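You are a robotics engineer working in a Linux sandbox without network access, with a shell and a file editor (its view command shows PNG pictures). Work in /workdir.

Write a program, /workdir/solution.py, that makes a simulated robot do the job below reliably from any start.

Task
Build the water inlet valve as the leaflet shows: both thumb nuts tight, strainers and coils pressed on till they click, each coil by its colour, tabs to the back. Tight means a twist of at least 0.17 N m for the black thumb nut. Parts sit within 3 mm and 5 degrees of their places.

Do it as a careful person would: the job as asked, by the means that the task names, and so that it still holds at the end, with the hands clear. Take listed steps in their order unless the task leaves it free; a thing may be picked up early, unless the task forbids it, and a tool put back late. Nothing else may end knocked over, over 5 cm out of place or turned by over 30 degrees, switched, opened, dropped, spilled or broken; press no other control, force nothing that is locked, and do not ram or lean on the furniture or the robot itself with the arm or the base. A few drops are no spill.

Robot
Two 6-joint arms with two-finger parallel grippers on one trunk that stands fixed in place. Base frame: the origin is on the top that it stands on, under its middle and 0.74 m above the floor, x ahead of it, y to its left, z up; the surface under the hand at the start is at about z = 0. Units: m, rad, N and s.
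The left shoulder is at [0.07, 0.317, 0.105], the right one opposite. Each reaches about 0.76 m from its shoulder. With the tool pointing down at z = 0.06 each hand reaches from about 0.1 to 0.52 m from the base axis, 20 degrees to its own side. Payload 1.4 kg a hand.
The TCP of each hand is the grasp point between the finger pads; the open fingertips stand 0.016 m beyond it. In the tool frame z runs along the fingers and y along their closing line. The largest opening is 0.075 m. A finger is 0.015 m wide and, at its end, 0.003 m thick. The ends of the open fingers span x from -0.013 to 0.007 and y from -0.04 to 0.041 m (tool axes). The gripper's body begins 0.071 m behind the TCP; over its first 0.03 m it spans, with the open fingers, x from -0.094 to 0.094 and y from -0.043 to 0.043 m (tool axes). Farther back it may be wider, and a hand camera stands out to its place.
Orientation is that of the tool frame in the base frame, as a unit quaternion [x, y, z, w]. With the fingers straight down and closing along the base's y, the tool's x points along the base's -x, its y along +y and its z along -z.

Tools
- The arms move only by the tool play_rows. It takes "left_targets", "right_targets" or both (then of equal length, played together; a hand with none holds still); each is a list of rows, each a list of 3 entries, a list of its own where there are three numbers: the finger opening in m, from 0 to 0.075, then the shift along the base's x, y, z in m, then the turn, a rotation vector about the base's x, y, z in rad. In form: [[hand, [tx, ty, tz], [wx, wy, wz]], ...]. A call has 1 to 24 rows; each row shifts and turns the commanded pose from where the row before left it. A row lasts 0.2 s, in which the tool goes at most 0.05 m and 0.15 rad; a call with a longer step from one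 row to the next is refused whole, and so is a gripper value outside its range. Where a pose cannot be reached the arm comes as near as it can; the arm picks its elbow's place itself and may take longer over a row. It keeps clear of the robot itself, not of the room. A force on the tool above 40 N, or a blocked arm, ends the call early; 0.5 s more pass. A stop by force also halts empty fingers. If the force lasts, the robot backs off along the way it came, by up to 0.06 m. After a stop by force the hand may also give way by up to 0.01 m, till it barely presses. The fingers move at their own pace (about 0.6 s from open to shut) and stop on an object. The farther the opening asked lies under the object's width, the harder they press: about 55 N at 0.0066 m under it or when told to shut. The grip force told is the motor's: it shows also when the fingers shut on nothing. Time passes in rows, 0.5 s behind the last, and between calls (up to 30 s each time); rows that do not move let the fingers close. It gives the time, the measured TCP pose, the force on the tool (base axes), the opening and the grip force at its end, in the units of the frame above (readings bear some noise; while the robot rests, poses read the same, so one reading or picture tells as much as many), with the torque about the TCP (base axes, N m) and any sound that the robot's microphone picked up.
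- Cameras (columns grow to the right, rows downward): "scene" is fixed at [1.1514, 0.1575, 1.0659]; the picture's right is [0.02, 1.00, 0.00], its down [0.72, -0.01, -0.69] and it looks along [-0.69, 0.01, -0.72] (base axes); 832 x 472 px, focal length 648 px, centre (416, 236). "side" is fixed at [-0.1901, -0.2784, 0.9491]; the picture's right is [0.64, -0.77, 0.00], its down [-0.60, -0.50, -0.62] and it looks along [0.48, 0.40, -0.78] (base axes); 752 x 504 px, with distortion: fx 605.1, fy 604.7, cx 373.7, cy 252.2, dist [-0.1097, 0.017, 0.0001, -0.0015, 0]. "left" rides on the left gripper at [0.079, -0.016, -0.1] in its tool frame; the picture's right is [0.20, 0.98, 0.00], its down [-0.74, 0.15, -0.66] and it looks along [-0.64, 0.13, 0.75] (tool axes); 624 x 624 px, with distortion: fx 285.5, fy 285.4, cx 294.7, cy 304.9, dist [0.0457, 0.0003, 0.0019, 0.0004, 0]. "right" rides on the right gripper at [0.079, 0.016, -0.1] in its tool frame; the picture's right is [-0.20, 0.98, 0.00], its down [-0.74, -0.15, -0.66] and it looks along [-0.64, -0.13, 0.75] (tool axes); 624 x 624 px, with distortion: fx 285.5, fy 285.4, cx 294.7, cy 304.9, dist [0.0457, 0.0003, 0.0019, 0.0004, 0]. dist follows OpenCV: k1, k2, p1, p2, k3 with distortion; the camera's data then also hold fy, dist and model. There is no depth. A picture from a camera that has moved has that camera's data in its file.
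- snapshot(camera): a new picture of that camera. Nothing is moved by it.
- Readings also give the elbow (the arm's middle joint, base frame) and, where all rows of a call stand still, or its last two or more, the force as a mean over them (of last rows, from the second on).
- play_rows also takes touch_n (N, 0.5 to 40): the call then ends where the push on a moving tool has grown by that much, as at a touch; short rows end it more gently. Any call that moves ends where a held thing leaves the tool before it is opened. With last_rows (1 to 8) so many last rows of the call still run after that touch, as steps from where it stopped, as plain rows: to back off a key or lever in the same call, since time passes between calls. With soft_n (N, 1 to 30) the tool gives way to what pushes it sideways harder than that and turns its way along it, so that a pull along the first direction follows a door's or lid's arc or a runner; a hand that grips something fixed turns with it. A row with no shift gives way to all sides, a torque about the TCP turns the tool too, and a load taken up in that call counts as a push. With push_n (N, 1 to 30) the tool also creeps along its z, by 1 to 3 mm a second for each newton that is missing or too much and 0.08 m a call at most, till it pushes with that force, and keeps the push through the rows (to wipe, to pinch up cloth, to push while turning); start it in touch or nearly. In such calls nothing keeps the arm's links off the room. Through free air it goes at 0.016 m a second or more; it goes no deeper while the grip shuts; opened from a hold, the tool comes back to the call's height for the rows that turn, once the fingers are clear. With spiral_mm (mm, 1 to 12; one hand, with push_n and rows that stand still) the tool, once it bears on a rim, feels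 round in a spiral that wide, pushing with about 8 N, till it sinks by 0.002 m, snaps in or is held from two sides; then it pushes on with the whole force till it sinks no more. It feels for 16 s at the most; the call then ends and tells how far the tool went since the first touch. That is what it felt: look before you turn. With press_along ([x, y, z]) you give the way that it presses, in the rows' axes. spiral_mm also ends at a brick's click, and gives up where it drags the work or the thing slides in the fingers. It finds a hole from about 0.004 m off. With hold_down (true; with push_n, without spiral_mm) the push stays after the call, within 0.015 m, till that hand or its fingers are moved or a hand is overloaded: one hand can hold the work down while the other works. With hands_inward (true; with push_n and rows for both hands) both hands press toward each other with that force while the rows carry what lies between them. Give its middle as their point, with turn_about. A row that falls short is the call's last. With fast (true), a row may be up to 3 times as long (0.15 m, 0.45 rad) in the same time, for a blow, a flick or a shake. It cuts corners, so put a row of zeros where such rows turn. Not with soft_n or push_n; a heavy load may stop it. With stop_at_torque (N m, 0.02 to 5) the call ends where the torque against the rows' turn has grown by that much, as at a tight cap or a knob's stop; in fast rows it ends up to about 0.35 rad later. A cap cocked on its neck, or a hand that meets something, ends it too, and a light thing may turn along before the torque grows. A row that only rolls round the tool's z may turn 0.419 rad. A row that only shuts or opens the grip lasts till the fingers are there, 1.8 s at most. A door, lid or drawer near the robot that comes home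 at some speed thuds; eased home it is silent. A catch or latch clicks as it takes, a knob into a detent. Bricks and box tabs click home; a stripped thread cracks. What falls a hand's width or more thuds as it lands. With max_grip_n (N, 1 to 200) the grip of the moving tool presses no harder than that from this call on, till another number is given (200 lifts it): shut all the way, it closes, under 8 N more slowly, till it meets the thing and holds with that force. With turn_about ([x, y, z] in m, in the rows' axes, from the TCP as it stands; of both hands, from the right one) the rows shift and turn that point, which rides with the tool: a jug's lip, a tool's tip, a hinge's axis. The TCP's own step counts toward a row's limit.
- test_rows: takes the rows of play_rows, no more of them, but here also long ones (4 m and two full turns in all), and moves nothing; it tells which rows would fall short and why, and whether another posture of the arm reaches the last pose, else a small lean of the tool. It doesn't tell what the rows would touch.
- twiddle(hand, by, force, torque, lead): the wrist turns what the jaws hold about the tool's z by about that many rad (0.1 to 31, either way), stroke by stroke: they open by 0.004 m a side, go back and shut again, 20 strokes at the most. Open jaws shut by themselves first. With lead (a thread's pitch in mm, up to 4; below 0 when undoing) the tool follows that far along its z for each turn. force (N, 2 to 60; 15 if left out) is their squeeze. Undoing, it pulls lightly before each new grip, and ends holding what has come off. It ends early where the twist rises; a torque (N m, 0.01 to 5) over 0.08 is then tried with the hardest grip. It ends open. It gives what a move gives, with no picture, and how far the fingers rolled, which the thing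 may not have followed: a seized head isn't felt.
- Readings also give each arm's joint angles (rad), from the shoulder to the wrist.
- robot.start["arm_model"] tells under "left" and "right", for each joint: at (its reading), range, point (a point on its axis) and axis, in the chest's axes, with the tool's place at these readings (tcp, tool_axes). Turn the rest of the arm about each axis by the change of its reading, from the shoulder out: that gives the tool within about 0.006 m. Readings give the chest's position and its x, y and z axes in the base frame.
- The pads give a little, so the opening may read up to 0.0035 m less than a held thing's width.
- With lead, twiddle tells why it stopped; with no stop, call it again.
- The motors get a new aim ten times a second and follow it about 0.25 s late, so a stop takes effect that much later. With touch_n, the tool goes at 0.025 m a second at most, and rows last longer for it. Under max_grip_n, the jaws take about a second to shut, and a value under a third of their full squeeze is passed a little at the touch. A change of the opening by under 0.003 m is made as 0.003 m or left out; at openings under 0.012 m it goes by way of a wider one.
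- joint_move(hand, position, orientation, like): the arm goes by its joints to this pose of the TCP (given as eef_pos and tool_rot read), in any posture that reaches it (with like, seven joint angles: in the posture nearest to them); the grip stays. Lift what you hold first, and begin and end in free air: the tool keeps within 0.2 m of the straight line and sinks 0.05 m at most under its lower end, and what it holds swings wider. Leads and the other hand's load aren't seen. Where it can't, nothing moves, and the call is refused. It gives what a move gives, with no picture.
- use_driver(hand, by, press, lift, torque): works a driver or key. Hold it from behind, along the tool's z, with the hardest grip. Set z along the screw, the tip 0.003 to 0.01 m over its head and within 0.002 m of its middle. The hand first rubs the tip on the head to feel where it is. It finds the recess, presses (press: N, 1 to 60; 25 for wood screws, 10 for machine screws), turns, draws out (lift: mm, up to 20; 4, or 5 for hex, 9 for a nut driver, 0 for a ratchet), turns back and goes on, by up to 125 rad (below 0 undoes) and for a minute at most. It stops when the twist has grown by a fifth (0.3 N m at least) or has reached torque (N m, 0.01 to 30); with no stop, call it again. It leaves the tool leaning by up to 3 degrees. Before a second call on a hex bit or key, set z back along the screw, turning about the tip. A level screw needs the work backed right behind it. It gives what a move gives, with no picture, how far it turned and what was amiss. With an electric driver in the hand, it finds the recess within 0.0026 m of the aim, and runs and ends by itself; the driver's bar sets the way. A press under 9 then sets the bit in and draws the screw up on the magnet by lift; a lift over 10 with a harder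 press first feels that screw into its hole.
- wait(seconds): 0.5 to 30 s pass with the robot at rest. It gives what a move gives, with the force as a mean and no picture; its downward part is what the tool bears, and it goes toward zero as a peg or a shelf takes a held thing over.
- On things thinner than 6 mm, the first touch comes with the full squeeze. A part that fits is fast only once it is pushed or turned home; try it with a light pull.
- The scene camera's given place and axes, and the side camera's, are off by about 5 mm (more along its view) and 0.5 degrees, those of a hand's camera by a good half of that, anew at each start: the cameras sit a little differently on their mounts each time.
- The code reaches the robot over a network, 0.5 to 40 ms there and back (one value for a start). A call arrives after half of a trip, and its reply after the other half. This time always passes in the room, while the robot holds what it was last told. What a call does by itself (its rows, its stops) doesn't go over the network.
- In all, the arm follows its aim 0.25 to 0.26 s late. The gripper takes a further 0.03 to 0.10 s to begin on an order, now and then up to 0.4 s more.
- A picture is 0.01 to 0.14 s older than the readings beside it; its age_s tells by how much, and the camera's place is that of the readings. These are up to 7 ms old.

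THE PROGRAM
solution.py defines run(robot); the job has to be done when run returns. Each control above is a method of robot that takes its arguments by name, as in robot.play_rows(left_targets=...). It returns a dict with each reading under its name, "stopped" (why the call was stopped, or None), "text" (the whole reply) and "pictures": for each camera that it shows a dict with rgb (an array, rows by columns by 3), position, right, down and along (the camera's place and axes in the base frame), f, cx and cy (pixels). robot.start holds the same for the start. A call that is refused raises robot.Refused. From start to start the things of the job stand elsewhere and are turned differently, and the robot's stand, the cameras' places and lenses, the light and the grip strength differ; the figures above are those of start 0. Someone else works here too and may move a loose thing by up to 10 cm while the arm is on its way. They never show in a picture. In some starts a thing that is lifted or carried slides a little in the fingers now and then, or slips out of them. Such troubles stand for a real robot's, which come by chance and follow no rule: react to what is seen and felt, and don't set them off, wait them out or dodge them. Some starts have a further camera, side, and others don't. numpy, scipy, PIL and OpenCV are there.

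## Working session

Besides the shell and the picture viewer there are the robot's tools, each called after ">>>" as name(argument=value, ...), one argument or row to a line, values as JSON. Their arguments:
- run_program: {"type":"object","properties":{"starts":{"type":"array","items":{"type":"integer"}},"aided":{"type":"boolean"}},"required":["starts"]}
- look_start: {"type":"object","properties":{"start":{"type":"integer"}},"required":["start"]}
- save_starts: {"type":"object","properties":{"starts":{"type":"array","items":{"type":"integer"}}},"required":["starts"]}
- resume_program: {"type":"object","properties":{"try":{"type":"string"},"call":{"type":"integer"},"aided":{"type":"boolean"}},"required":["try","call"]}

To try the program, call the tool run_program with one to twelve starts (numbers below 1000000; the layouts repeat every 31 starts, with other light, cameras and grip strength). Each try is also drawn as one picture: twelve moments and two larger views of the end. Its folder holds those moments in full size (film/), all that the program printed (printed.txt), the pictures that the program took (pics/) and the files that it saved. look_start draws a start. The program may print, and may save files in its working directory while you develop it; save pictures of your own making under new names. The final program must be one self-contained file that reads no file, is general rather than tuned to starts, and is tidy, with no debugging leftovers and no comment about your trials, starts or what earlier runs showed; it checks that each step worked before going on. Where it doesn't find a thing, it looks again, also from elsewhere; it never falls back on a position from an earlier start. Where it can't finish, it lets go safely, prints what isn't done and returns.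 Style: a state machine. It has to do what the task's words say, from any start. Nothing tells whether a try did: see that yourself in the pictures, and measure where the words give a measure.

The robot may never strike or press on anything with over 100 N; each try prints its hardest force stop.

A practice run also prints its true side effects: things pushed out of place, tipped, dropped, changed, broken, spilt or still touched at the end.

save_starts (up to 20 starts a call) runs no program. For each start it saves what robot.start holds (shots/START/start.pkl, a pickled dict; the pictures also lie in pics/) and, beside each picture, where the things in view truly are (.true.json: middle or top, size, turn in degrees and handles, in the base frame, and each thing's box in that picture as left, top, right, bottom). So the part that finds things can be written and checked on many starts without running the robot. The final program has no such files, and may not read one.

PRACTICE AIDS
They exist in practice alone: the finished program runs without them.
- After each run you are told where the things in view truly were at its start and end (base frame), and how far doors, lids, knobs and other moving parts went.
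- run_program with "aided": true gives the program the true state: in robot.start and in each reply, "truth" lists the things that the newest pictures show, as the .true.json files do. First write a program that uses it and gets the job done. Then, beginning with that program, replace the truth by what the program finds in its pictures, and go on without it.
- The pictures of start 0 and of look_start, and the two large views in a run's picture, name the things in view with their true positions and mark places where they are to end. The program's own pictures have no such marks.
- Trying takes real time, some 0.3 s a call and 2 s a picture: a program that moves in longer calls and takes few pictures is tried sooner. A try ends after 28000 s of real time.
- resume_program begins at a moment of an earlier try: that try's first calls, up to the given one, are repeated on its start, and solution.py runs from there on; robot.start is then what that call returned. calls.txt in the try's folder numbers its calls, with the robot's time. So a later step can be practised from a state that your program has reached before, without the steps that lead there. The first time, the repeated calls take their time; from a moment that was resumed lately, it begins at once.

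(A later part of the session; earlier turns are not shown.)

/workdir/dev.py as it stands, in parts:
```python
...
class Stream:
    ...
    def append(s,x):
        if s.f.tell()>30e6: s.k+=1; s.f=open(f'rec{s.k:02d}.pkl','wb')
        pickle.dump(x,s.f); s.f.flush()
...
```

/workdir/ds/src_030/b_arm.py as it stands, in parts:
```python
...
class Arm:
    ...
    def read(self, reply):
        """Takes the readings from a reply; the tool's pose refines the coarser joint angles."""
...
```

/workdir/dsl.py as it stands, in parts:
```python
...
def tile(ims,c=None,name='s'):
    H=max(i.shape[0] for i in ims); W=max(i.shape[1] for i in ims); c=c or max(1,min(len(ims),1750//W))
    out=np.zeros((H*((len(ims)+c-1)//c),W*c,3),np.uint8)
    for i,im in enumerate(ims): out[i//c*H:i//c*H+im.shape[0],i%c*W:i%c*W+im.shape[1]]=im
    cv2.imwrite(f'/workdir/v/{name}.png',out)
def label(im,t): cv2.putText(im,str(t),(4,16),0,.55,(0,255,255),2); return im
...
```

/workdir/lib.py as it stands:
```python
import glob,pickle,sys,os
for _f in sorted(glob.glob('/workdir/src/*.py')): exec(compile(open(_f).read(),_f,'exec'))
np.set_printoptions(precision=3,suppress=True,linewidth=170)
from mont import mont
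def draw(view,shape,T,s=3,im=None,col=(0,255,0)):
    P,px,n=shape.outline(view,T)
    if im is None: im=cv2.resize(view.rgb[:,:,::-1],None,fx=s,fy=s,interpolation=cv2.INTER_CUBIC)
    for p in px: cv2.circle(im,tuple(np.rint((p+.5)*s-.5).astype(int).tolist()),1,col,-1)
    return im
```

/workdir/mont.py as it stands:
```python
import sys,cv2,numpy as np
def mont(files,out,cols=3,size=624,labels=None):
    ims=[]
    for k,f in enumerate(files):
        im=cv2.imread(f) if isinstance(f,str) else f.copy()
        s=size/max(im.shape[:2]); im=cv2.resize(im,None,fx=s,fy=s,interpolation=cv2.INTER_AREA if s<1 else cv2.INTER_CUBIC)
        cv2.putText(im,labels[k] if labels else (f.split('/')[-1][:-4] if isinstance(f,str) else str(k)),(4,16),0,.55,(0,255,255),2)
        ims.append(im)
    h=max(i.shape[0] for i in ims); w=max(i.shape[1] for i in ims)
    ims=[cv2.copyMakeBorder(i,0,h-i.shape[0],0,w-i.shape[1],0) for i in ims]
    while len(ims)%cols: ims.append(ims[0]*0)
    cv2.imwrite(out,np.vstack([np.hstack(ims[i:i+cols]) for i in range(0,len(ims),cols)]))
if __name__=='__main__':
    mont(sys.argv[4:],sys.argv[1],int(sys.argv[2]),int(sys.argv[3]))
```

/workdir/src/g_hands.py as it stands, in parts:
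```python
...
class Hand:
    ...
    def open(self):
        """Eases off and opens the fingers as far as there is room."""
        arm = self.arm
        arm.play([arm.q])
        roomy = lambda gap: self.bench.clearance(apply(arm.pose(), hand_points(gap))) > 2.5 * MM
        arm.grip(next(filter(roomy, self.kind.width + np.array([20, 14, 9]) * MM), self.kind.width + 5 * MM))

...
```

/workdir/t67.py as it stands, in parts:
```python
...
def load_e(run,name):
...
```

```bash
cd /workdir && sed -n 300,570p src/g_hands.py; cat src/h_job.py
```

```text
    @property
    def pivot(self):
        """The point of the part that lies between the fingertips."""
        return UP * min(self.kind.tips + 4 * MM, self.kind.top / 2 + self.kind.tips / 2)

    # Carrying.

    def holding(self):
        return self.held is not None and abs(self.arm.gap - self.grip_gap) < 2.5 * MM

    def check_hold(self):
        if not self.holding():
            raise Setback(f"the {self.kind.name} slipped out of the fingers")

    def foot(self):
        return self.arm.pose() @ self.held

    def carry(self, target, height):
        """Takes the part to the pose target, with its foot at least height over the table on the way."""
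        arm = self.arm
        try:
            self.bench.travel(arm, arm.reaching(target @ inv(self.held)), height + (arm.pose() - self.foot())[2, 3])
        finally:
            self.check_hold()

    def look_in_hand(self, view, fresh=False):
        """Measures how the part sits in the fingers, and hides it for what else is looked for.
        An earlier measure stands till another one is clearly better, as when the part has slid."""
        shape, guess = self.kind.shape, view.tool @ self.held
        doubt = np.array([DEG, DEG, 1e-4 if self.kind.grips is None else 3 * DEG] + [1.5 * MM] * 3)
        wide_doubt = 3 * doubt
        if self.kind is DIAPHRAGM:  # rubber gives in the grip, so its size tells little of its distance
            shape = shape.squashed(self.held[1, :3], (13 * MM - self.arm.gap) / (29 * MM))
            doubt[5] = 0.3 * MM
        measure = lambda guess, doubt: fit(view, shape, guess, doubt, self.pivot, (2, 1.5, 1, 1))
        known = fit(view, shape, guess, doubt / 30, self.pivot, (1,))
        found = best_of([measure(guess, doubt), measure(snap(view, shape, [guess], 7), doubt)])
        slid = lambda: found.quality > max(0.45, 1.7 * known.quality)
        if found.quality < 0.55 or slid():
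            pivot = apply(self.held, self.pivot)
            swung = [view.tool @ pose(rot([0, tilt * DEG, 0]), pivot) @ shifted(self.held, -pivot)
                     for tilt in range(-32, 33, 8)]
            other = best_of([measure(snap(view, shape, [T], 20), wide_doubt) for T in swung])
            fooled = self.kind is DIAPHRAGM and not recognise(view, DIAPHRAGM, other.pose)  # by a bowl's edge
            found = other if other.quality > found.quality + 0.1 and not fooled else found
        if fresh or slid():
            self.held = inv(view.tool) @ found.pose
        view.hide(shape.hulls(), view.tool @ self.held)

    # Putting down.

    def lower(self, target):
        """Lowers the part straight onto the pose target and a little beyond; gives how far it stops short."""
        self.arm.line(shifted(target, -UP * 1.5 * MM) @ inv(self.held), pace=0.15)
        return self.foot()[2, 3] - target[2, 3]

    def bear(self, force, q=None):
        """Presses straight down from the readings q; tells whether the arm went through with it."""
        arm = self.arm
        aim = arm.bearing(arm.q if q is None else q, force)
        return arm.play([arm.aim + (aim - arm.aim) * share for share in (1 / 3, 2 / 3, 1, 1)])

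    def open(self):
        """Eases off and opens the fingers as far as there is room."""
        arm = self.arm
        arm.play([arm.q])
        roomy = lambda gap: self.bench.clearance(apply(arm.pose(), hand_points(gap))) > 2.5 * MM
        arm.grip(next(filter(roomy, self.kind.width + np.array([20, 14, 9]) * MM), self.kind.width + 5 * MM))

    def let_go(self):
        self.open()
        self.held = None
        self.arm.anchor()
        self.arm.rise(self.kind.top - self.kind.tips + LOOK, pace=0.3)

    def set_down(self, target):
        """Puts the part on the table; gives its pose there."""
        arm = self.arm
        target = shifted(target, -UP * apply(target, np.vstack(self.kind.shape.hulls()))[:, 2].min())
        self.carry(shifted(target, UP * 25 * MM), 0.1)
        self.look_in_hand(self.bench.picture(arm))
        arm.line(shifted(target, UP * 8 * MM) @ inv(self.held))
        arm.settle(shifted(target, UP * 7 * MM) @ inv(self.held), 4 * MM, 3 * MM, 0.7 * DEG)
        if self.lower(shifted(target, -UP * 1.5 * MM)) > 11 * MM:
            self.bench.blocked.append(target[:3, 3])
            raise Setback(f"something is in the way of the {self.kind.name}")
        self.check_hold()
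        placed = self.foot()
        self.let_go()
        return standing(placed[:3, 3], yaw_of(placed))

    # Fitting.

    def sight(self):
        """One picture tells both how the part is held and where the valve is; gives the valve's pose."""
        self.check_hold()
        view = self.bench.picture(self.arm)
        self.look_in_hand(view)
        if tilt_of(self.grasp.tool() @ self.held) > 10 * DEG:
            raise Setback(f"the {self.kind.name} has swung in the fingers")
        return self.bench.follow_valve(view)

    def sinking(self, depth):
        """The turn of the shoulder alone that lowers the part by depth, and the level drift it brings."""
        twist = self.arm.chain.jacobian(self.arm.link + self.arm.offset)[1][:, 1]
        way = twist[:3] + np.cross(twist[3:], (self.foot() - self.arm.pose())[:3, 3])
        angle = -depth / way[2]
        return angle, way * angle * [1, 1, 0]

    def align(self, place):
        """Holds the part over a place on the valve till a picture shows that the shoulder alone
        will lower it in; gives that place's pose."""
        for look in range(8):
            mouth = self.sight() @ place
            error = difference(self.foot(), mouth)
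            landing = error[:3] + self.sinking(error[2] + MM)[1]
            miss = np.hypot(*landing[:2]) + abs(error[5]) * self.kind.span
            if (miss < (0.5 + 0.04 * look) * MM and 0.3 * MM < error[2] < 4.5 * MM
                    and np.linalg.norm(error[3:]) < 1.5 * DEG):
                break
            goal = shifted(mouth, UP * 2.5 * MM - self.sinking(3.5 * MM)[1])
            self.arm.settle(goal @ inv(self.held), 0.3 * MM, 0.9 * MM, 0.8 * DEG,
                            0.15 * DEG if self.kind.span else 0.8 * DEG, tries=16)
            self.arm.play([self.arm.aim])
        return mouth

    def learn_from_rim(self, place):
        """A part that bears on the rim is level with it, which tells its distance from the camera."""
        rim = self.sight() @ place
        sight_line = self.held[:3, 3] - self.arm.mount[:3, 3]
        sight_line /= (self.arm.pose()[:3, :3] @ sight_line)[2]
        rise = rim[2, 3] - self.foot()[2, 3]
        if abs(rise) < 3.5 * MM:
            self.held = shifted(self.held, sight_line * rise)

    def enter(self, mouth, place):
        """Lowers the part into the mouth by the shoulder alone; tells whether it went in."""
        arm, shoulder = self.arm, np.eye(6)[1]
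        start, height = arm.q + shoulder * arm.FRICTION[1], self.foot()[2, 3] - mouth[2, 3]
        for depths in (np.linspace(-height, 5 * MM, 5), (6.5 * MM, 8 * MM)):
            arm.play([start + shoulder * self.sinking(height + depth)[0] for depth in [*depths, depths[-1]]])
            if mouth[2, 3] - self.foot()[2, 3] > 3 * MM:
                return True
        if self.kind.grips is None:
            self.learn_from_rim(place)
        arm.play([start - shoulder * (2 * arm.FRICTION[1] + self.sinking(MM)[0])] * 2)
        arm.anchor()
        return False

    def insert(self, seat, turn):
        """Takes the part through the mouths of its seat and down as far as it goes by itself."""
        kind = self.kind
        self.carry(self.bench.valve @ seat.pose(turn, kind.mouths[0] + 9 * MM), 0.1)
        mouth, self.arm.clicks = None, 0
        for height in kind.mouths:
            if mouth is not None:
                self.arm.line(shifted(mouth, UP * (height + 6 * MM - mouth[2, 3])) @ inv(self.held), 0.15, still=2)
            for scatter in (0, 0, 0.3, 0.4, 0.5, 0.7, 0.9):
                place = shifted(seat.pose(turn, height), self.bench.chance.normal(0, scatter * MM, 3) * [1, 1, 0])
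                mouth = self.align(place)
                if self.enter(mouth, place):
                    break
            else:
                raise Setback(f"the {seat} does not go in")
        rest = shifted(mouth, UP * (kind.seated + kind.slide - kind.mouths[-1]))
        short = self.lower(rest)
        if kind is not DIAPHRAGM:
            self.bear(3)
            short = self.foot()[2, 3] - rest[2, 3]
        self.check_hold()
        if short > (6 if kind.fasten == "press" else 3.5) * MM:
            raise Setback(f"the {seat} stops short")
        return rest

    def press(self):
        """Presses harder and harder till the part clicks; tells whether it did."""
        arm, q = self.arm, self.arm.q
        for force in np.arange(6, 50, 3):
            if not self.bear(force, q) or arm.clicks or arm.force[2] > 35:
                break
        self.bear(0, q)
        return arm.clicks > 0

    def get_on_top(self, rest):
        """Lets the part go where it rests and sets the fingertips on its rim."""
        arm = self.arm
        on_top = pose(pointing_down(heading_of(arm.pose())), rest[:3, 3] + UP * (self.kind.top + TIP))
        self.open()
        arm.anchor()
        arm.line(shifted(on_top, UP * 9 * MM), pace=0.3)
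        arm.settle(shifted(on_top, UP * 7 * MM), 1.0 * MM, 1.5 * MM)
        arm.grip(self.kind.width - 8 * MM)
        arm.line(shifted(on_top, -UP * MM), pace=0.15)

    # Screwing: the tool swings about the nut's axis; swing is its turn from pointing outward, clockwise.

    def swung(self, axis, swing):
        return pose(pointing_down(self.arm.azimuth(axis) - swing), axis)

    def swing(self, axis):
        return wrap(self.arm.azimuth(axis) - heading_of(self.arm.pose()))

    def arc(self, axis, end):
        start, path = self.swing(axis), [self.arm.q]
        for swing in np.linspace(start, end, int(abs(end - start) / 0.14) + 2)[1:]:
            path.append(self.arm.reaching(self.swung(axis, swing), path[-1]))
        return path[1:]

    def swing_limit(self, axis, side):
        """How far the tool can swing to that side and open there."""
        arm, swing = self.arm, self.swing(axis)
        for limit in side * np.arange(1.6, side * swing, -0.1):
            path = self.arc(axis, limit + 0.15 * side)
            if self.roomy(axis, limit) and min(map(arm.chain.margin, path)) > 0.03 and arm.allows(path, ROUND_NUT):
                return limit
        return swing

    def roomy(self, axis, swing):
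        points = apply(self.swung(axis, swing), hand_points(ROUND_NUT))
        return self.bench.clearance(points[points[:, 2] > NUT.mouths[0]]) > 4.5 * MM

    def regrip(self, axis, swing):
        """Lets the nut go and takes it again at that swing; the fingers hop, to keep off the next tube."""
        arm = self.arm
        arm.play([arm.q])
        arm.grip(ROUND_NUT)
        arm.anchor()
        hop = self.arc(axis + UP * 8 * MM, swing)
        over = arm.reaching(self.swung(axis + UP * 8 * MM, self.swing(axis)), arm.q)
        arm.follow([over, over, *hop, hop[-1], arm.reaching(self.swung(axis, swing), hop[-1])])
        arm.settle(self.swung(axis, swing), 1.5 * MM, 1.5 * MM, 2 * DEG)
        arm.grip(0.0)
        self.check_hold()

    def tighten(self, axis, limit):
        """Turns on in small steps till the twist is ample; gives the greatest twist that was read."""
        arm, most = self.arm, 0.0
        for swing in np.arange(self.swing(axis), limit, 4 * DEG)[1:]:
            moved = arm.play([arm.reaching(self.swung(axis, swing), arm.q)] * 2)
            most = max(most, arm.torque[2])
            if most > AMPLE_TWIST or not moved:
                break
        return most

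    def screw(self, rest):
        """Runs the nut down stroke by stroke and tightens it; tells whether it got tight."""
        arm = self.arm
        axis = rest[:3, 3] + UP * (TIP + 5.5 * MM - self.kind.slide)
        first, last = self.swing_limit(axis, -1), self.swing_limit(axis, 1)
        turned, twists = 0.0, []
        while turned < 70 and last - first > 0.5:
            self.regrip(axis, first)
            path = self.arc(axis, last)
            if turned < 5:
                self.bear(2)
                path = [arm.bearing(q, 2) for q in path]
            ran = arm.play(path, stop_at_torque=0.1)
            turned += max(0.5, self.swing(axis) - first)
            if not ran and turned > 15:
                starts = np.arange(min(-0.5, last - 1.2), first, -0.1)
                self.regrip(axis, next((start for start in starts if self.roomy(axis, start)), first))
                twists.append(self.tighten(axis, min(last, 0.9)))
                if twists[-1] > AMPLE_TWIST or min([0.0, *twists][-2:]) > LEAST_TWIST:
                    return True
        return False



# --------------------------------------------------------------------------- the state machine

class Job:
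    """Each state is a method that does its bit and returns the next state."""

    PATIENCE = 10  # setbacks that one step may have

    def __init__(self, robot):
        self.bench = Bench(robot)
        self.planner = Planner(self.bench)
        self.views = []
        self.seat = None       # the step at hand
        self.fittings = None   # how the builder can bring a part into that seat
        self.part = self.hand = None
        self.place = None      # where the part is put down, unless it goes straight into the seat
        self.rest = None       # where it has come to rest in the seat
        self.fastened = False  # it has clicked, or it is tight
        self.unchecked = False  # a part may be in or on the seat
        self.spot = None       # where a part was lost
        self.setbacks = self.rounds = 0

    def run(self):
        state = self.wake
        while state is not None:
            try:
                state = state()
            except (Setback, self.bench.robot.Refused, ArithmeticError, ValueError) as setback:
                print(f"Setback: {setback}.")
                self.setbacks += 1
                endings = [self.give_up, self.withdraw, self.report]
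                state = ([self.recover] * self.PATIENCE + endings)[self.setbacks - 1]

    # Getting to know the bench.

    def wake(self):
        bench = self.bench
        for arm in bench.arms:
            bench.calibrate_mount(arm, bench.robot.start["pictures"][arm.side])
            bench.park(arm)
        return self.survey

    def survey(self):
        self.views = self.bench.survey()
        return self.calibrate

    def calibrate(self):
        bench = self.bench
        guess = bench.find_valve(self.views)
        if guess is None:
            raise Setback("the valve is not to be seen")
        bench.builder, bench.helper = sorted(bench.arms, key=lambda arm: apart(arm.base, guess[:3, 3]))
        bench.valve = None
        bench.valve = bench.calibrate_joints(bench.builder, guess)
        bench.calibrate_joints(bench.helper, bench.valve)
        for view in self.views:
            view.camera = view.arm.pose(view.joints) @ view.arm.mount
        bench.trays = find_trays(self.views, bench)
        bench.parts = find_parts(self.views, bench)
        self.seat, self.setbacks = bench.seats[0], 0
        return self.choose if self.all_found() else self.search

    def all_found(self):
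        return not any(self.bench.lacks(kind, self.bench.parts) for kind in KINDS)

    def search(self):
        """Looks for loose parts where one was lost and, if any is still lacking, everywhere."""
        bench, spot, self.spot = self.bench, self.spot, None
        older = bench.parts if spot is None else sorted(bench.parts, key=lambda part: -apart(part.position, spot))
        views = bench.survey(spot)
        if spot is None:
            bench.trays = find_trays(views, bench)
        bench.note(with_fallen(find_parts(views, bench), views, bench, self.seat.kind.name), older)
        return self.choose if spot is None or self.all_found() else self.search

    # One step of the leaflet.

    def choose(self):
        """Picks a part for the seat at hand and the way of that part: straight in, or by a stop."""
        bench, planner = self.bench, self.planner
        self.hand = self.place = None
        self.rounds += 1
        if self.rounds > 2 * self.PATIENCE:
            return self.give_up
        parts = [part for part in bench.parts if part.kind.name == self.seat.kind.name]
        if not parts:
            raise Setback(f"no {self.seat.kind.name} is to be seen")
        self.fittings = planner.fittings(self.seat)
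        on_valve = [part for part in parts if bench.over_valve(part.position)]
        for self.part in on_valve or sorted(parts, key=lambda part: apart(part.position, bench.builder.base)):
            grasp = None if self.part.kind.fallen else planner.direct(self.part, self.fittings)
            if grasp is None:
                grasp = planner.any_grasp(self.part)
                self.place = grasp and planner.staging(grasp, self.part, self.fittings)
                if self.place is None:
                    continue
            self.hand = Hand(bench, grasp)
            return self.pick
        raise Setback(f"no {self.seat.kind.name} can be brought to its seat")

    def pick(self):
        hand, part = self.hand, self.part
        self.fastened, part.doubted = False, True
        part.spurned.append(hand.grasp)
        if not hand.approach(part):
            part.doubted, part.spurned = False, []
            return self.choose
        hand.take(part)
        self.bench.parts.remove(part)
        self.rest = self.bench.valve @ self.seat.pose(0, NUT.seated + NUT.slide)
        if part.kind is NUT and np.linalg.norm(part.position - self.rest[:3, 3] + UP * 3 * MM) < 6 * MM:
            self.rest[:2, 3] = part.position[:2]
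            return self.screw
        hand.lift()
        return self.insert if self.place is None else self.put_aside if part.kind.fallen else self.hand_over

    def hand_over(self):
        """A fallen part that is let go settles by itself, so it has to be looked for."""
        placed = self.hand.set_down(self.place)
        if self.hand.kind.fallen:
            self.hand, self.spot = None, placed[:3, 3]
            return self.search
        self.bench.parts.append(Part(self.seat.kind, placed))
        return self.choose

    def insert(self):
        self.rest = self.hand.insert(self.seat, self.fittings[self.hand.grasp.heading][1])
        return {"lay": self.release, "press": self.press, "screw": self.screw}[self.seat.kind.fasten]

    def press(self):
        """A coil is pressed on as it is held; round a strainer, the fingertips would bear on the port."""
        self.fastened = self.seat.kind in COILS and self.hand.press()
        return self.release if self.fastened else self.press_on_top

    def press_on_top(self):
        self.hand.get_on_top(self.rest)
        self.fastened = self.hand.press()
        if not self.fastened:
            raise Setback(f"the {self.seat} does not click")
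        return self.release

    def screw(self):
        self.fastened = self.hand.screw(self.rest)
        return self.release

    def release(self):
        self.hand.let_go()
        return self.check

    def check(self):
        if not self.is_done(self.bench.in_seat(self.seat, self.bench.picture(self.hand.arm))):
            raise Setback(f"the {self.seat} is not home")
        return self.tick_off

    def is_done(self, T):
        return T is not None and self.seat.holds(T) and (self.fastened or self.seat.kind.fasten == "lay")

    def tick_off(self):
        self.seat.done, self.hand = True, None
        self.fastened = self.unchecked = False
        self.setbacks = self.rounds = 0
        waiting = [seat for seat in self.bench.seats if not seat.done]
        if waiting:
            self.seat = waiting[0]
            return self.choose
        return self.withdraw

    # Setbacks and endings.

    def recover(self):
        """A part that is still held gets another go, or is put down to be taken anew."""
        bench, hand = self.bench, self.hand
        if self.seat is None:
            return self.survey
        if hand is not None and hand.holding() and not self.fastened:
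            hand.lift()
            if bench.valve_lost:
                bench.refind_valve()
                return self.put_aside
            return self.insert if self.place is None and self.setbacks % 2 else self.put_aside
        if hand is not None:
            self.hand, self.spot = None, hand.arm.pose()[:3, 3]
            self.unchecked = bench.over_valve(self.spot, 0.03)
            hand.let_go()
        if bench.valve_lost:
            bench.refind_valve()
        return self.inspect if self.unchecked else self.search

    def put_aside(self):
        self.fittings = self.planner.fittings(self.seat)
        self.place = self.planner.staging(self.hand.grasp, self.part, self.fittings)
        if self.place is None:
            raise Setback(f"there is no room to put the {self.seat.kind.name} down")
        return self.hand_over

    def inspect(self):
        """Takes a close look at the seat: its part may be home, sit askew or be missing."""
        bench, seat, kind = self.bench, self.seat, self.seat.kind
        bench.parts = [part for part in bench.parts if not bench.over_valve(part.position)]
        self.fittings = self.planner.fittings(seat)
        headings = sorted(self.fittings, key=lambda heading: self.fittings[heading][0])
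        seen = None
        for heading, height in zip(headings * 2, (LOOK / 2, LOOK)):
            over = seat.pose(self.fittings[heading][1], kind.mouths[0] + kind.top - kind.tips + height)
            tool = bench.valve @ over @ Grasp(bench.builder, kind, heading).tool()
            bench.travel(bench.builder, bench.builder.reaching(tool))
            T = bench.in_seat(seat, bench.picture(bench.builder))
            if self.is_done(T):
                return self.tick_off
            seen = seen if T is None else T
        self.unchecked = False
        if seen is None:
            return self.tick_off if self.fastened else self.search
        bench.parts.append(Part(kind, bench.valve @ seen))
        return self.choose

    def give_up(self):
        """Puts down what is held, on the bare table if there is room."""
        hand = self.hand
        if hand is not None and hand.holding() and not self.fastened:
            hand.lift()
            self.put_aside()
            self.hand_over()
        return self.withdraw

    def withdraw(self):
        if self.hand is not None and self.hand.held is not None:
            self.hand.let_go()
        if self.bench.active is not None:
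            self.bench.park(self.bench.active)
        return self.report

    def report(self):
        missing = [str(seat) for seat in self.bench.seats if not seat.done]
        print("Not done: " + ", ".join(missing) + "." if missing else "The valve is built.")


def run(robot):
    Job(robot).run()
```

```bash
cd /workdir && ls runs/030_*/[fs][0-9]*.pkl | tr '\n' ' '; echo; cat t67.py | head -40; cat x8.py; cat dsl.py | head -70; cat dev.py | wc -l
```

```text
runs/030_start1/f111_clamp_plate.pkl runs/030_start1/s089_clamp_plate.pkl runs/030_start1/s095_clamp_plate.pkl runs/030_start1/s102_clamp_plate.pkl runs/030_start21/f272_white_coil.pkl runs/030_start21/s040_diaphragm.pkl runs/030_start21/s104_red_coil.pkl runs/030_start21/s111_red_coil.pkl runs/030_start21/s118_red_coil.pkl runs/030_start21/s125_red_coil.pkl runs/030_start21/s132_red_coil.pkl runs/030_start21/s139_red_coil.pkl runs/030_start21/s152_white_coil.pkl runs/030_start21/s159_white_coil.pkl runs/030_start21/s166_white_coil.pkl runs/030_start21/s173_white_coil.pkl runs/030_start21/s180_white_coil.pkl runs/030_start21/s187_white_coil.pkl runs/030_start21/s208_white_coil.pkl runs/030_start21/s211_white_coil.pkl runs/030_start21/s231_white_coil.pkl runs/030_start21/s235_white_coil.pkl runs/030_start21/s239_white_coil.pkl runs/030_start21/s242_white_coil.pkl runs/030_start21/s262_white_coil.pkl runs/030_start21/s279_blue_coil.pkl runs/030_start21/s301_blue_coil.pkl runs/030_start25/f131_clamp_plate.pkl runs/030_start25/s094_clamp_plate.pkl runs/030_start25/s101_clamp_plate.pkl runs/030_start25/s108_clamp_plate.pkl runs/030_start25/s115_clamp_plate.pkl runs/030_start25/s122_clamp_plate.pkl runs/030_start3/s079_clamp_plate.pkl runs/030_start3/s097_red_coil.pkl runs/030_start3/s104_red_coil.pkl runs/030_start3/s111_red_coil.pkl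 runs/030_start3/s117_red_coil.pkl runs/030_start3/s124_red_coil.pkl runs/030_start3/s145_red_coil.pkl runs/030_start3/s151_red_coil.pkl runs/030_start3/s162_red_coil.pkl runs/030_start3/s169_red_coil.pkl runs/030_start3/s187_white_coil.pkl runs/030_start3/s194_white_coil.pkl runs/030_start3/s205_white_coil.pkl runs/030_start3/s212_white_coil.pkl runs/030_start3/s218_white_coil.pkl runs/030_start3/s225_white_coil.pkl runs/030_start3/s236_white_coil.pkl runs/030_start3/s241_white_coil.pkl runs/030_start3/s247_white_coil.pkl runs/030_start3/s254_white_coil.pkl runs/030_start3/s261_white_coil.pkl runs/030_start3/s265_white_coil.pkl runs/030_start3/s271_white_coil.pkl runs/030_start30/f120_clamp_plate.pkl runs/030_start30/s090_clamp_plate.pkl runs/030_start30/s097_clamp_plate.pkl runs/030_start30/s103_clamp_plate.pkl runs/030_start30/s111_clamp_plate.pkl runs/030_start6/f139_clamp_plate.pkl runs/030_start6/s088_clamp_plate.pkl runs/030_start6/s095_clamp_plate.pkl runs/030_start6/s102_clamp_plate.pkl runs/030_start6/s109_clamp_plate.pkl runs/030_start6/s130_clamp_plate.pkl runs/030_start8/s118_red_coil.pkl runs/030_start8/s126_red_coil.pkl runs/030_start8/s134_red_coil.pkl runs/030_start8/s142_red_coil.pkl runs/030_start8/s149_red_coil.pkl runs/030_start8/s157_red_coil.pkl runs/030_start8/s171_white_coil.pkl runs/030_start8/s177_white_coil.pkl runs/030_start8/s185_white_coil.pkl runs/030_start8/s206_white_coil.pkl runs/030_start8/s213_white_coil.pkl runs/030_start8/s217_white_coil.pkl runs/030_start8/s221_white_coil.pkl runs/030_start8/s225_white_coil.pkl runs/030_start8/s229_white_coil.pkl runs/030_start8/s235_white_coil.pkl runs/030_start8/s243_white_coil.pkl runs/030_start8/s247_white_coil.pkl 
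exec(open('/workdir/dsl.py').read())
def load_e(run,name):
    e=pickle.load(open(f'runs/{run}/{name}.pkl','rb'))[0]
    start=pickle.load(open(f'runs/{run}/rec00.pkl','rb'))[2]
    class R: pass
    R.start=start
    b=Bench(R); b.valve=e['valve']; b.trays=e['trays']
    for a,d in zip(b.arms,e['arms']): a.__dict__.update(d)
    for s,d in zip(b.seats,e['done']): s.done=d
    b.builder=[a for a in b.arms if a.side==e['builder']][0]; b.helper=[a for a in b.arms if a.side!=e['builder']][0]
    views=[view_of(v) for v in e['views']]
    tr={}
    for ve in e['views']:
        for a in ve['truth']: tr[a['name'],tuple(np.round(a['centre'],2))]=a
    return b,views,list(tr.values())
if __name__=='__main__':
  for run in sorted(glob.glob('runs/025*')):
    b,views,tr=load_e(run[5:],'before')
    print(run,[(np.round(T[:2,3]*1e3).tolist(),round(yaw_of(T)/DEG)) for T in b.trays])
    print('  true',[(a['name'],a['centre'],a['yaw'],a['size']) for a in tr if 'tray' in a['name']])
    parts=find_parts(views,b); b.parts=parts
    d=[]
    for p in parts:
        t=min(tr,key=lambda a:apart(a['centre'],p.position)+('tray' in a['name'])); d.append((p.position[:2]-t['centre'][:2])*1e3)
    d=np.array(d); y=np.array([p.position[1] for p in parts])
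    print('  part err left',d[y>0].mean(0),'right',d[y<0].mean(0))
    pl=Planner(b)
    for p in parts:
        if p.kind is DIAPHRAGM:
            g=[g for a in b.arms for g in pl.picks(a,p,pl.LEANS)]
            print('   ',p.position*1e3,'r',min(apart(a.base,p.position) for a in b.arms),len(g),[(round(x.heading/DEG),x.lean,round(x.aside*1e3),round(x.cost,1)) for x in sorted(g,key=lambda x:x.cost)[:6]])
def save_views(name,views,b):
    pickle.dump([dict(fn='find_parts',pic=0,done=[s.done for s in b.seats],valve=b.valve,trays=b.trays,arms=[{k:v for k,v in a.__dict__.items() if k not in('robot','chain')} for a in b.arms],builder=b.builder.side,views=[dict(v.info,camera=v.camera,tool=v.tool,hidden=cv2.imencode('.png',v.hidden)[1]) for v in views])],open(name+'.pkl','wb'))
_pic=Bench.picture; LAST=[None]; _app=Stream.append
def _append(s,x): LAST[0]=x; _app(s,x)
Stream.append=_append
def picture(b,arm):
    v=_pic(b,arm); v.info=dict(pic=NPIC[0],raw=LAST[0][2]['pictures'][arm.side],gap=arm.gap,truth=RR[0].truth,side=arm.side); return v
Bench.picture=picture
DROP=[False]; rng=np.random.default_rng()
_follow=Arm.follow
def follow(a,path,still=0):
    h=DROP[0]
    if h and h.arm is a and len(path)>8:
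        DROP[0]=False; b=h.bench
        ks=[k for k,q in enumerate(path[:-3]) if b.over_valve(a.pose(q)[:3,3],.06 if h.kind is PLATE else .025) and apart(a.pose(q)[:3,3],a.pose(path[-1])[:3,3])>.004]
        if ks:
            k=rng.choice(ks); rows=a.rows(path[:k+3],0.); n=len(a.rows(path[:k],0.))
            rows=[[min(.075,a.gap+.012) if i>=n-1 else 0.,r[1],r[2]] for i,r in enumerate(rows)]
            a.read(a.robot.play_rows(**{a.side+'_targets':rows})); a.aim=path[k+2]; a.opening=rows[-1][0]
            log('DROPPED',h.kind.name,'at',apply(inv(b.valve),a.pose(path[k])[:3,3])*1e3,'call',a.robot.n); return False
    return _follow(a,path,still)
Arm.follow=follow
_ins=Hand.insert; COUNT={}
def insert(h,seat,turn):
    COUNT[seat]=COUNT.get(seat,0)+1
    DROP[0]=h if h.kind in VICTIMS and COUNT[seat]<=LIMIT else False
    return _ins(h,seat,turn)
Hand.insert=insert
_wf=with_fallen
def with_fallen(parts,views,b,name):
    save_views('s%03d_%s'%(NPIC[0],name.replace(' ','_')),views,b); r=_wf(parts,views,b,name)
    ts=[t for v in views for t in v.info['truth']]; V=[t for t in ts if t['name']=='valve body']; P=[t for t in ts if t['name']==name]
    if V and P: log('LANDED',name,apply(inv(standing(V[0]['centre'][:2]+[0],V[0]['yaw']*DEG)),P[0]['centre'])*1e3,'yaw',P[0]['yaw']-V[0]['yaw'],'tilt',P[0]['tilt'],'found',[round(tilt_of(p.pose@p.kind.shape.lie if p.kind.fallen else p.pose)/DEG) for p in r if p.kind.name==name],'pic',NPIC[0],'call',RR[0].n)
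    return r
def experiment(R):
    global VICTIMS,LIMIT
    plate=int(abs(R.start['pictures']['scene']['position'][0])*1e4)%2
    VICTIMS,LIMIT=([PLATE],9) if plate else (COILS,5)
    if not plate: del LEAFLET[7:11]
    j=Job(R); b=j.bench; s=j.wake
    while s is not None and time.time()-T0<3300:
        try: s=s()
        except Setback as e:
            if s==j.choose:
                name=j.seat.kind.name; views=b.survey(b.valve[:3,3],.18)
                for arm in (b.builder,b.helper):
                    for q in b.valve_viewpoints(arm,b.valve[:3,3]+UP*.03)[:4 if arm is b.builder else 2]: b.travel(arm,q); views.append(b.picture(arm))
                save_views('f%03d_%s'%(NPIC[0],name.replace(' ','_')),views,b); log('STUCK',name,e,'call',R.n)
                if j.seat.kind not in COILS[:2]: break
                j.seat=b.seats[b.seats.index(j.seat)+1]; j.rounds=0; j.unchecked=False
            else: s=j.recover; j.rounds=0; j.setbacks+=1
exec(open('/workdir/lib.py').read())
def entries(fn,runs='*',pics=None):
    for f in sorted(glob.glob(f'/workdir/ds/{runs}.pkl')):
        for e in pickle.load(open(f,'rb')):
            if e['fn']==fn and (pics is None or e['pic'] in pics): e['run']=os.path.basename(f)[:-4].replace('_start','/'); yield e
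def view_of(e):
    v=View({**e['raw'],'rgb':cv2.imdecode(e['raw']['rgb'],1)}); v.camera=e['camera']; v.tool=e['tool']; v.hidden=cv2.imdecode(e['hidden'],0); return v
def bench_of(e):
    b=Bench.__new__(Bench); b.valve=e['valve']; b.parts=[]; b.trays=[]
    b.seats=[Seat(kind,np.array([x*MM,y*MM,kind.seated]),d) for (kind,x,y),d in zip(LEAFLET,e['done'])]; return b
def tile(ims,c=None,name='s'):
    H=max(i.shape[0] for i in ims); W=max(i.shape[1] for i in ims); c=c or max(1,min(len(ims),1750//W))
    out=np.zeros((H*((len(ims)+c-1)//c),W*c,3),np.uint8)
    for i,im in enumerate(ims): out[i//c*H:i//c*H+im.shape[0],i%c*W:i%c*W+im.shape[1]]=im
    cv2.imwrite(f'/workdir/v/{name}.png',out)
def label(im,t): cv2.putText(im,str(t),(4,16),0,.55,(0,255,255),2); return im
def draw2(v,shape,T,s=2,box=None):
    P,px,n=shape.outline(v,T); o,w=nearest_edges(v,px,n,1); good=w*(np.abs(o)<.8)
    x0,y0,x1,y1=box or (0,0,624,624)
    im=cv2.resize(np.ascontiguousarray(v.rgb[y0:y1,x0:x1,::-1]),None,fx=s,fy=s,interpolation=cv2.INTER_CUBIC)
    for p,g in zip(px,good): cv2.circle(im,tuple(np.rint((p-[x0,y0]+.5)*s-.5).astype(int).tolist()),1,(0,255,0) if g>.5 else (0,0,255),-1)
    return im
119
```

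```bash
cd /workdir && cat lib.py; cat dev.py; cat > t90.py <<'E'
exec(open('/workdir/t67.py').read().split("if __name__")[0])
ims=[]
for run,name in [('030_start1','f111_clamp_plate'),('030_start30','f120_clamp_plate'),('030_start25','f131_clamp_plate'),('030_start6','f139_clamp_plate'),('030_start21','f272_white_coil')]:
    b,views,tr=load_e(run,name)
    print(run,len(views))
    for v in (views[-6],views[-4]): ims.append(label(np.ascontiguousarray(v.rgb[20:420,80:580,::-1]),run))
tile(ims,4)
E
python t90.py
```

```text
import glob,pickle,sys,os
for _f in sorted(glob.glob('/workdir/src/*.py')): exec(compile(open(_f).read(),_f,'exec'))
np.set_printoptions(precision=3,suppress=True,linewidth=170)
from mont import mont
def draw(view,shape,T,s=3,im=None,col=(0,255,0)):
    P,px,n=shape.outline(view,T)
    if im is None: im=cv2.resize(view.rgb[:,:,::-1],None,fx=s,fy=s,interpolation=cv2.INTER_CUBIC)
    for p in px: cv2.circle(im,tuple(np.rint((p+.5)*s-.5).astype(int).tolist()),1,col,-1)
    return im
# ---- development harness
import pickle, time, traceback
np.set_printoptions(precision=2,suppress=True,linewidth=200)
import sys,os,resource; T0=time.time()
class Stream:
    f=open('rec00.pkl','wb'); k=0
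    def append(s,x):
        if s.f.tell()>30e6: s.k+=1; s.f=open(f'rec{s.k:02d}.pkl','wb')
        pickle.dump(x,s.f); s.f.flush()
REC=Stream(); OUT=open('log.txt','w'); NPIC=[0]
def log(*a): print(*a,file=OUT,flush=True)
class Rec:
    def __init__(s,r): s.r=r; s.start=r.start; s.Refused=r.Refused; s.n=0; s.t=0; s.truth=r.start.get('truth',[]); REC.append(('start',{},r.start))
    def __getattr__(s,name):
        def call(**k):
            s.n+=1; rep=getattr(s.r,name)(**k); s.t=rep.get('t',s.t); c=dict(rep)
            if name=='snapshot':
                NPIC[0]+=1; s.truth=rep.get('truth',[]); c['pictures']={a:{**b,'rgb':cv2.imencode('.png',b['rgb'])[1]} for a,b in rep['pictures'].items()}
            elif name!='test_rows':
                extra=[l for l in rep['text'].split('\n') if not any(l.startswith(p) for p in('t:','left_','right_','chest','left joints allow','right joints allow','truth'))]
                if extra or rep['stopped']: log(f'   [{s.n} t={s.t}] {name}',{a:b for a,b in k.items() if 'targets' not in a},rep['stopped'],extra)
            REC.append((name,k,c)); return rep
        return call
_fit=fit; FITS=[]; QUIET=[0]
def fit(view,shape,guess,spread,*a,**k):
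    f=_fit(view,shape,guess,spread,*a,**k); d=difference(f.pose,guess)
    if QUIET[0]: return f
    name=next((k.name for k in KINDS if k.shape is shape),'fallen' if isinstance(shape,Tipped) else 'valve' if len(shape.points)>300 else 'other')
    log(f'   fit#{NPIC[0]} {name} q={f.quality:.2f} n={f.count} at',f.pose[:3,3]*1e3,f'tilt {tilt_of(f.pose)/DEG:.1f} moved',d[:3]*1e3,d[3:]/DEG)
    FITS.append((NPIC[0],name,shape.outline(view,f.pose)[1].astype(np.float32),f.quality)); return f
_settle=Arm.settle
def settle(s,goal,*a,**k):
    n=s.robot.n; e0=difference(goal,s.pose()); ok=_settle(s,goal,*a,**k); e=difference(goal,s.pose())
    log(f'   settle {ok} calls={s.robot.n-n} from',e0[:3]*1e3,e0[3:]/DEG,'to',e[:3]*1e3,e[3:]/DEG); return ok
Arm.settle=settle
def finish(robot):
    REC.append(('fits',{},FITS)); log('calls',robot.n,'pictures',NPIC[0],'t',robot.t,'cpu',time.process_time(),'wall',time.time()-T0,'MB',resource.getrusage(0).ru_maxrss//1024)
NAMES={'black thumb nut':'thumb nut'}
def rel(R,b,name,at):
    v=[a for a in R.truth if a['name']=='valve body']
    if v: R.W=standing(v[0]['centre'][:2]+[0],v[0]['yaw']*DEG)
    if 'W' not in R.__dict__: return
    for a in R.truth:
        p=apply(inv(R.W),a['centre'])
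        if NAMES.get(a['name'],a['name'])==name and apart(p,at)<.022: log('   truth',a['name'],p*1e3,'yaw',round(a['yaw']-yaw_of(R.W)/DEG),'tilt',a.get('tilt'))
def trace(cls,name,after=None):
    f=getattr(cls,name)
    def g(s,*a,**k):
        try: r=f(s,*a,**k)
        except Exception as e:
            if not hasattr(e,'told'): e.told=1; log(f'SETBACK in {name}: {e} [call {RR[0].n} pic {NPIC[0]}]','' if isinstance(e,Setback) else traceback.format_exc())
            raise
        if after: after(s,r,*a)
        return r
    g.__name__=name; setattr(cls,name,g)
RR=[None]
def _chosen(j,r):
    if j.hand: g=j.hand.grasp; log('=====',j.seat,'call',RR[0].n,'t',RR[0].t,'wall',round(time.time()-T0),g.arm.side,'part',j.part.position*1e3,f'heading {g.heading/DEG:.0f} lean {g.lean} cost {g.cost:.2f}','place',None if j.place is None else (j.place[:2,3]*1e3,round(yaw_of(j.place)/DEG)))
def _radial(h,v): o=h.arm.outward(h.foot()[:3,3]); return np.array([o,np.cross(UP,o),UP])@v
trace(Job,'choose',_chosen)
for n_ in('pick','hand_over','insert','press','press_on_top','screw','release','recover','survey','calibrate'): trace(Job,n_)
for n_ in('check','inspect','search','put_aside','give_up','withdraw'): trace(Job,n_)
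def _in_seat(b,*a):
    QUIET[0]+=1
    try: T=_is(b,*a)
    finally: QUIET[0]-=1
    d=None if T is None else difference(T,a[0].pose())
    log(' INSEAT',NPIC[0],*([None] if d is None else [d[:3]*1e3,d[3:]/DEG])); rel(RR[0],b,a[0].kind.name,a[0].position); return T
_is=Bench.in_seat; Bench.in_seat=_in_seat
def _look(h,view,fresh=False):
    old=h.held; QUIET[0]+=1
    try: _lh(h,view,fresh)
    finally: QUIET[0]-=1
    if h.held is not old: d=difference(h.held,old); log(' HELD' if fresh else ' SLID',NPIC[0],h.held[:3,3]*1e3,'by',d[:3]*1e3,d[3:]/DEG)
    FITS.append((NPIC[0],'held',h.kind.shape.outline(copy_unhidden(view),view.tool@h.held)[1].astype(np.float32),0))
def copy_unhidden(v): v=copy(v); v.hidden=v.hidden*0; return v
_lh=Hand.look_in_hand; Hand.look_in_hand=_look
def _rim(h,p):
    old=h.held; _lr(h,p); log(' RIM',(h.held-old)[:3,3]*1e3)
_lr=Hand.learn_from_rim; Hand.learn_from_rim=_rim
trace(Hand,'take',lambda h,r,*a:log(' TAKEN gap',h.arm.gap,'held',h.held[:3,3]*1e3,'tilt %.1f'%(tilt_of(h.foot())/DEG)))
trace(Hand,'align',lambda h,m,*a:log(' ALIGNED',_radial(h,(h.foot()-m)[:3,3])*1e3,difference(h.foot(),m)[3:]/DEG,'call',RR[0].n))
def _entered(h,r,m,p):
    log(' ENTER',r,_radial(h,(h.foot()-m)[:3,3])*1e3,'F',h.arm.force)
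    if r and BIAS:
        QUIET[0]+=1
        v=h.bench.picture(h.arm); v.hide(h.kind.shape.hulls(),h.foot()); V=h.bench.lock_valve(v,h.bench.valve); QUIET[0]-=1
        if V is not None:
            e=(h.foot()-V@p)[:3,3]; u=(h.foot()-v.camera)[:3,3]; u/=np.linalg.norm(u); uh=u[:2]/np.hypot(*u[:2])
            log(' BIAS',h.kind.name.split()[-1],'%.2f %.2f %.2f'%(e[:2]@uh*1e3,(uh[0]*e[1]-uh[1]*e[0])*1e3,np.hypot(*u[:2])))
BIAS=False
trace(Hand,'enter',_entered)
trace(Hand,'lower',lambda h,r,*a:log(' LOWER short %.1f'%(r*1e3),'F',h.arm.force))
trace(Hand,'bear',lambda h,r,F,*a:log(' BEAR',F,r,'z %.1f'%(h.foot()[2,3]*1e3),'F',h.arm.force))
trace(Hand,'swing_limit',lambda h,r,*a:log(' LIMIT %.2f'%r))
trace(Hand,'regrip',lambda h,r,*a:log(' REGRIP',h.arm.gap,'z %.1f'%((h.arm.pose()[2,3]-TIP)*1e3)))
trace(Hand,'tighten',lambda h,r,ax,*a:log(' TIGHTEN',r,'swing %.2f'%h.swing(ax)))
trace(Bench,'calibrate_joints',lambda b,r,a,*k:log('CALIBRATED',a.side,a.offset/DEG,a.stand[:3,3]*1e3,r[:3,3]*1e3))
trace(Bench,'survey',lambda b,r,*a:log('SURVEYED',NPIC[0],len(r)))
def quiet(name):
    f=globals()[name]
    def g(*a,**k):
        QUIET[0]+=1
        try: r=f(*a,**k)
        finally: QUIET[0]-=1
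        if name=='find_parts': log('PARTS',[(p.kind.name,np.round(p.position*1e3).tolist(),round(yaw_of(p.pose)/DEG)) for p in r])
        if name=='with_fallen': log('FALLEN',[(p.kind.name,round(tilt_of(p.kind.shape.lie)/DEG),np.round(p.position*1e3).tolist(),round(yaw_of(p.pose)/DEG)) for p in r if p.kind.fallen],'TRUE',[(t['name'],t['tilt'],t['centre']) for t in RR[0].truth if t['name']==a[3]])
        if name=='find_trays': log('TRAYS',[(np.round(T[:2,3]*1e3).tolist(),round(yaw_of(T)/DEG)) for T in r])
        return r
    globals()[name]=g
for n_ in('find_parts','find_trays','with_fallen'): quiet(n_)
trace(Bench,'refind_valve',lambda b,r:log('REFOUND',b.valve[:2,3]*1e3,yaw_of(b.valve)/DEG))
def run(robot):
    R=RR[0]=Rec(robot)
    try: experiment(R) if 'experiment' in globals() else Job(R).run()
    except Exception: log(traceback.format_exc()); print(traceback.format_exc()[-300:])
    finish(R)
Job.PATIENCE=5

030_start1 9
030_start30 9
030_start25 9
030_start6 9
030_start21 10
```

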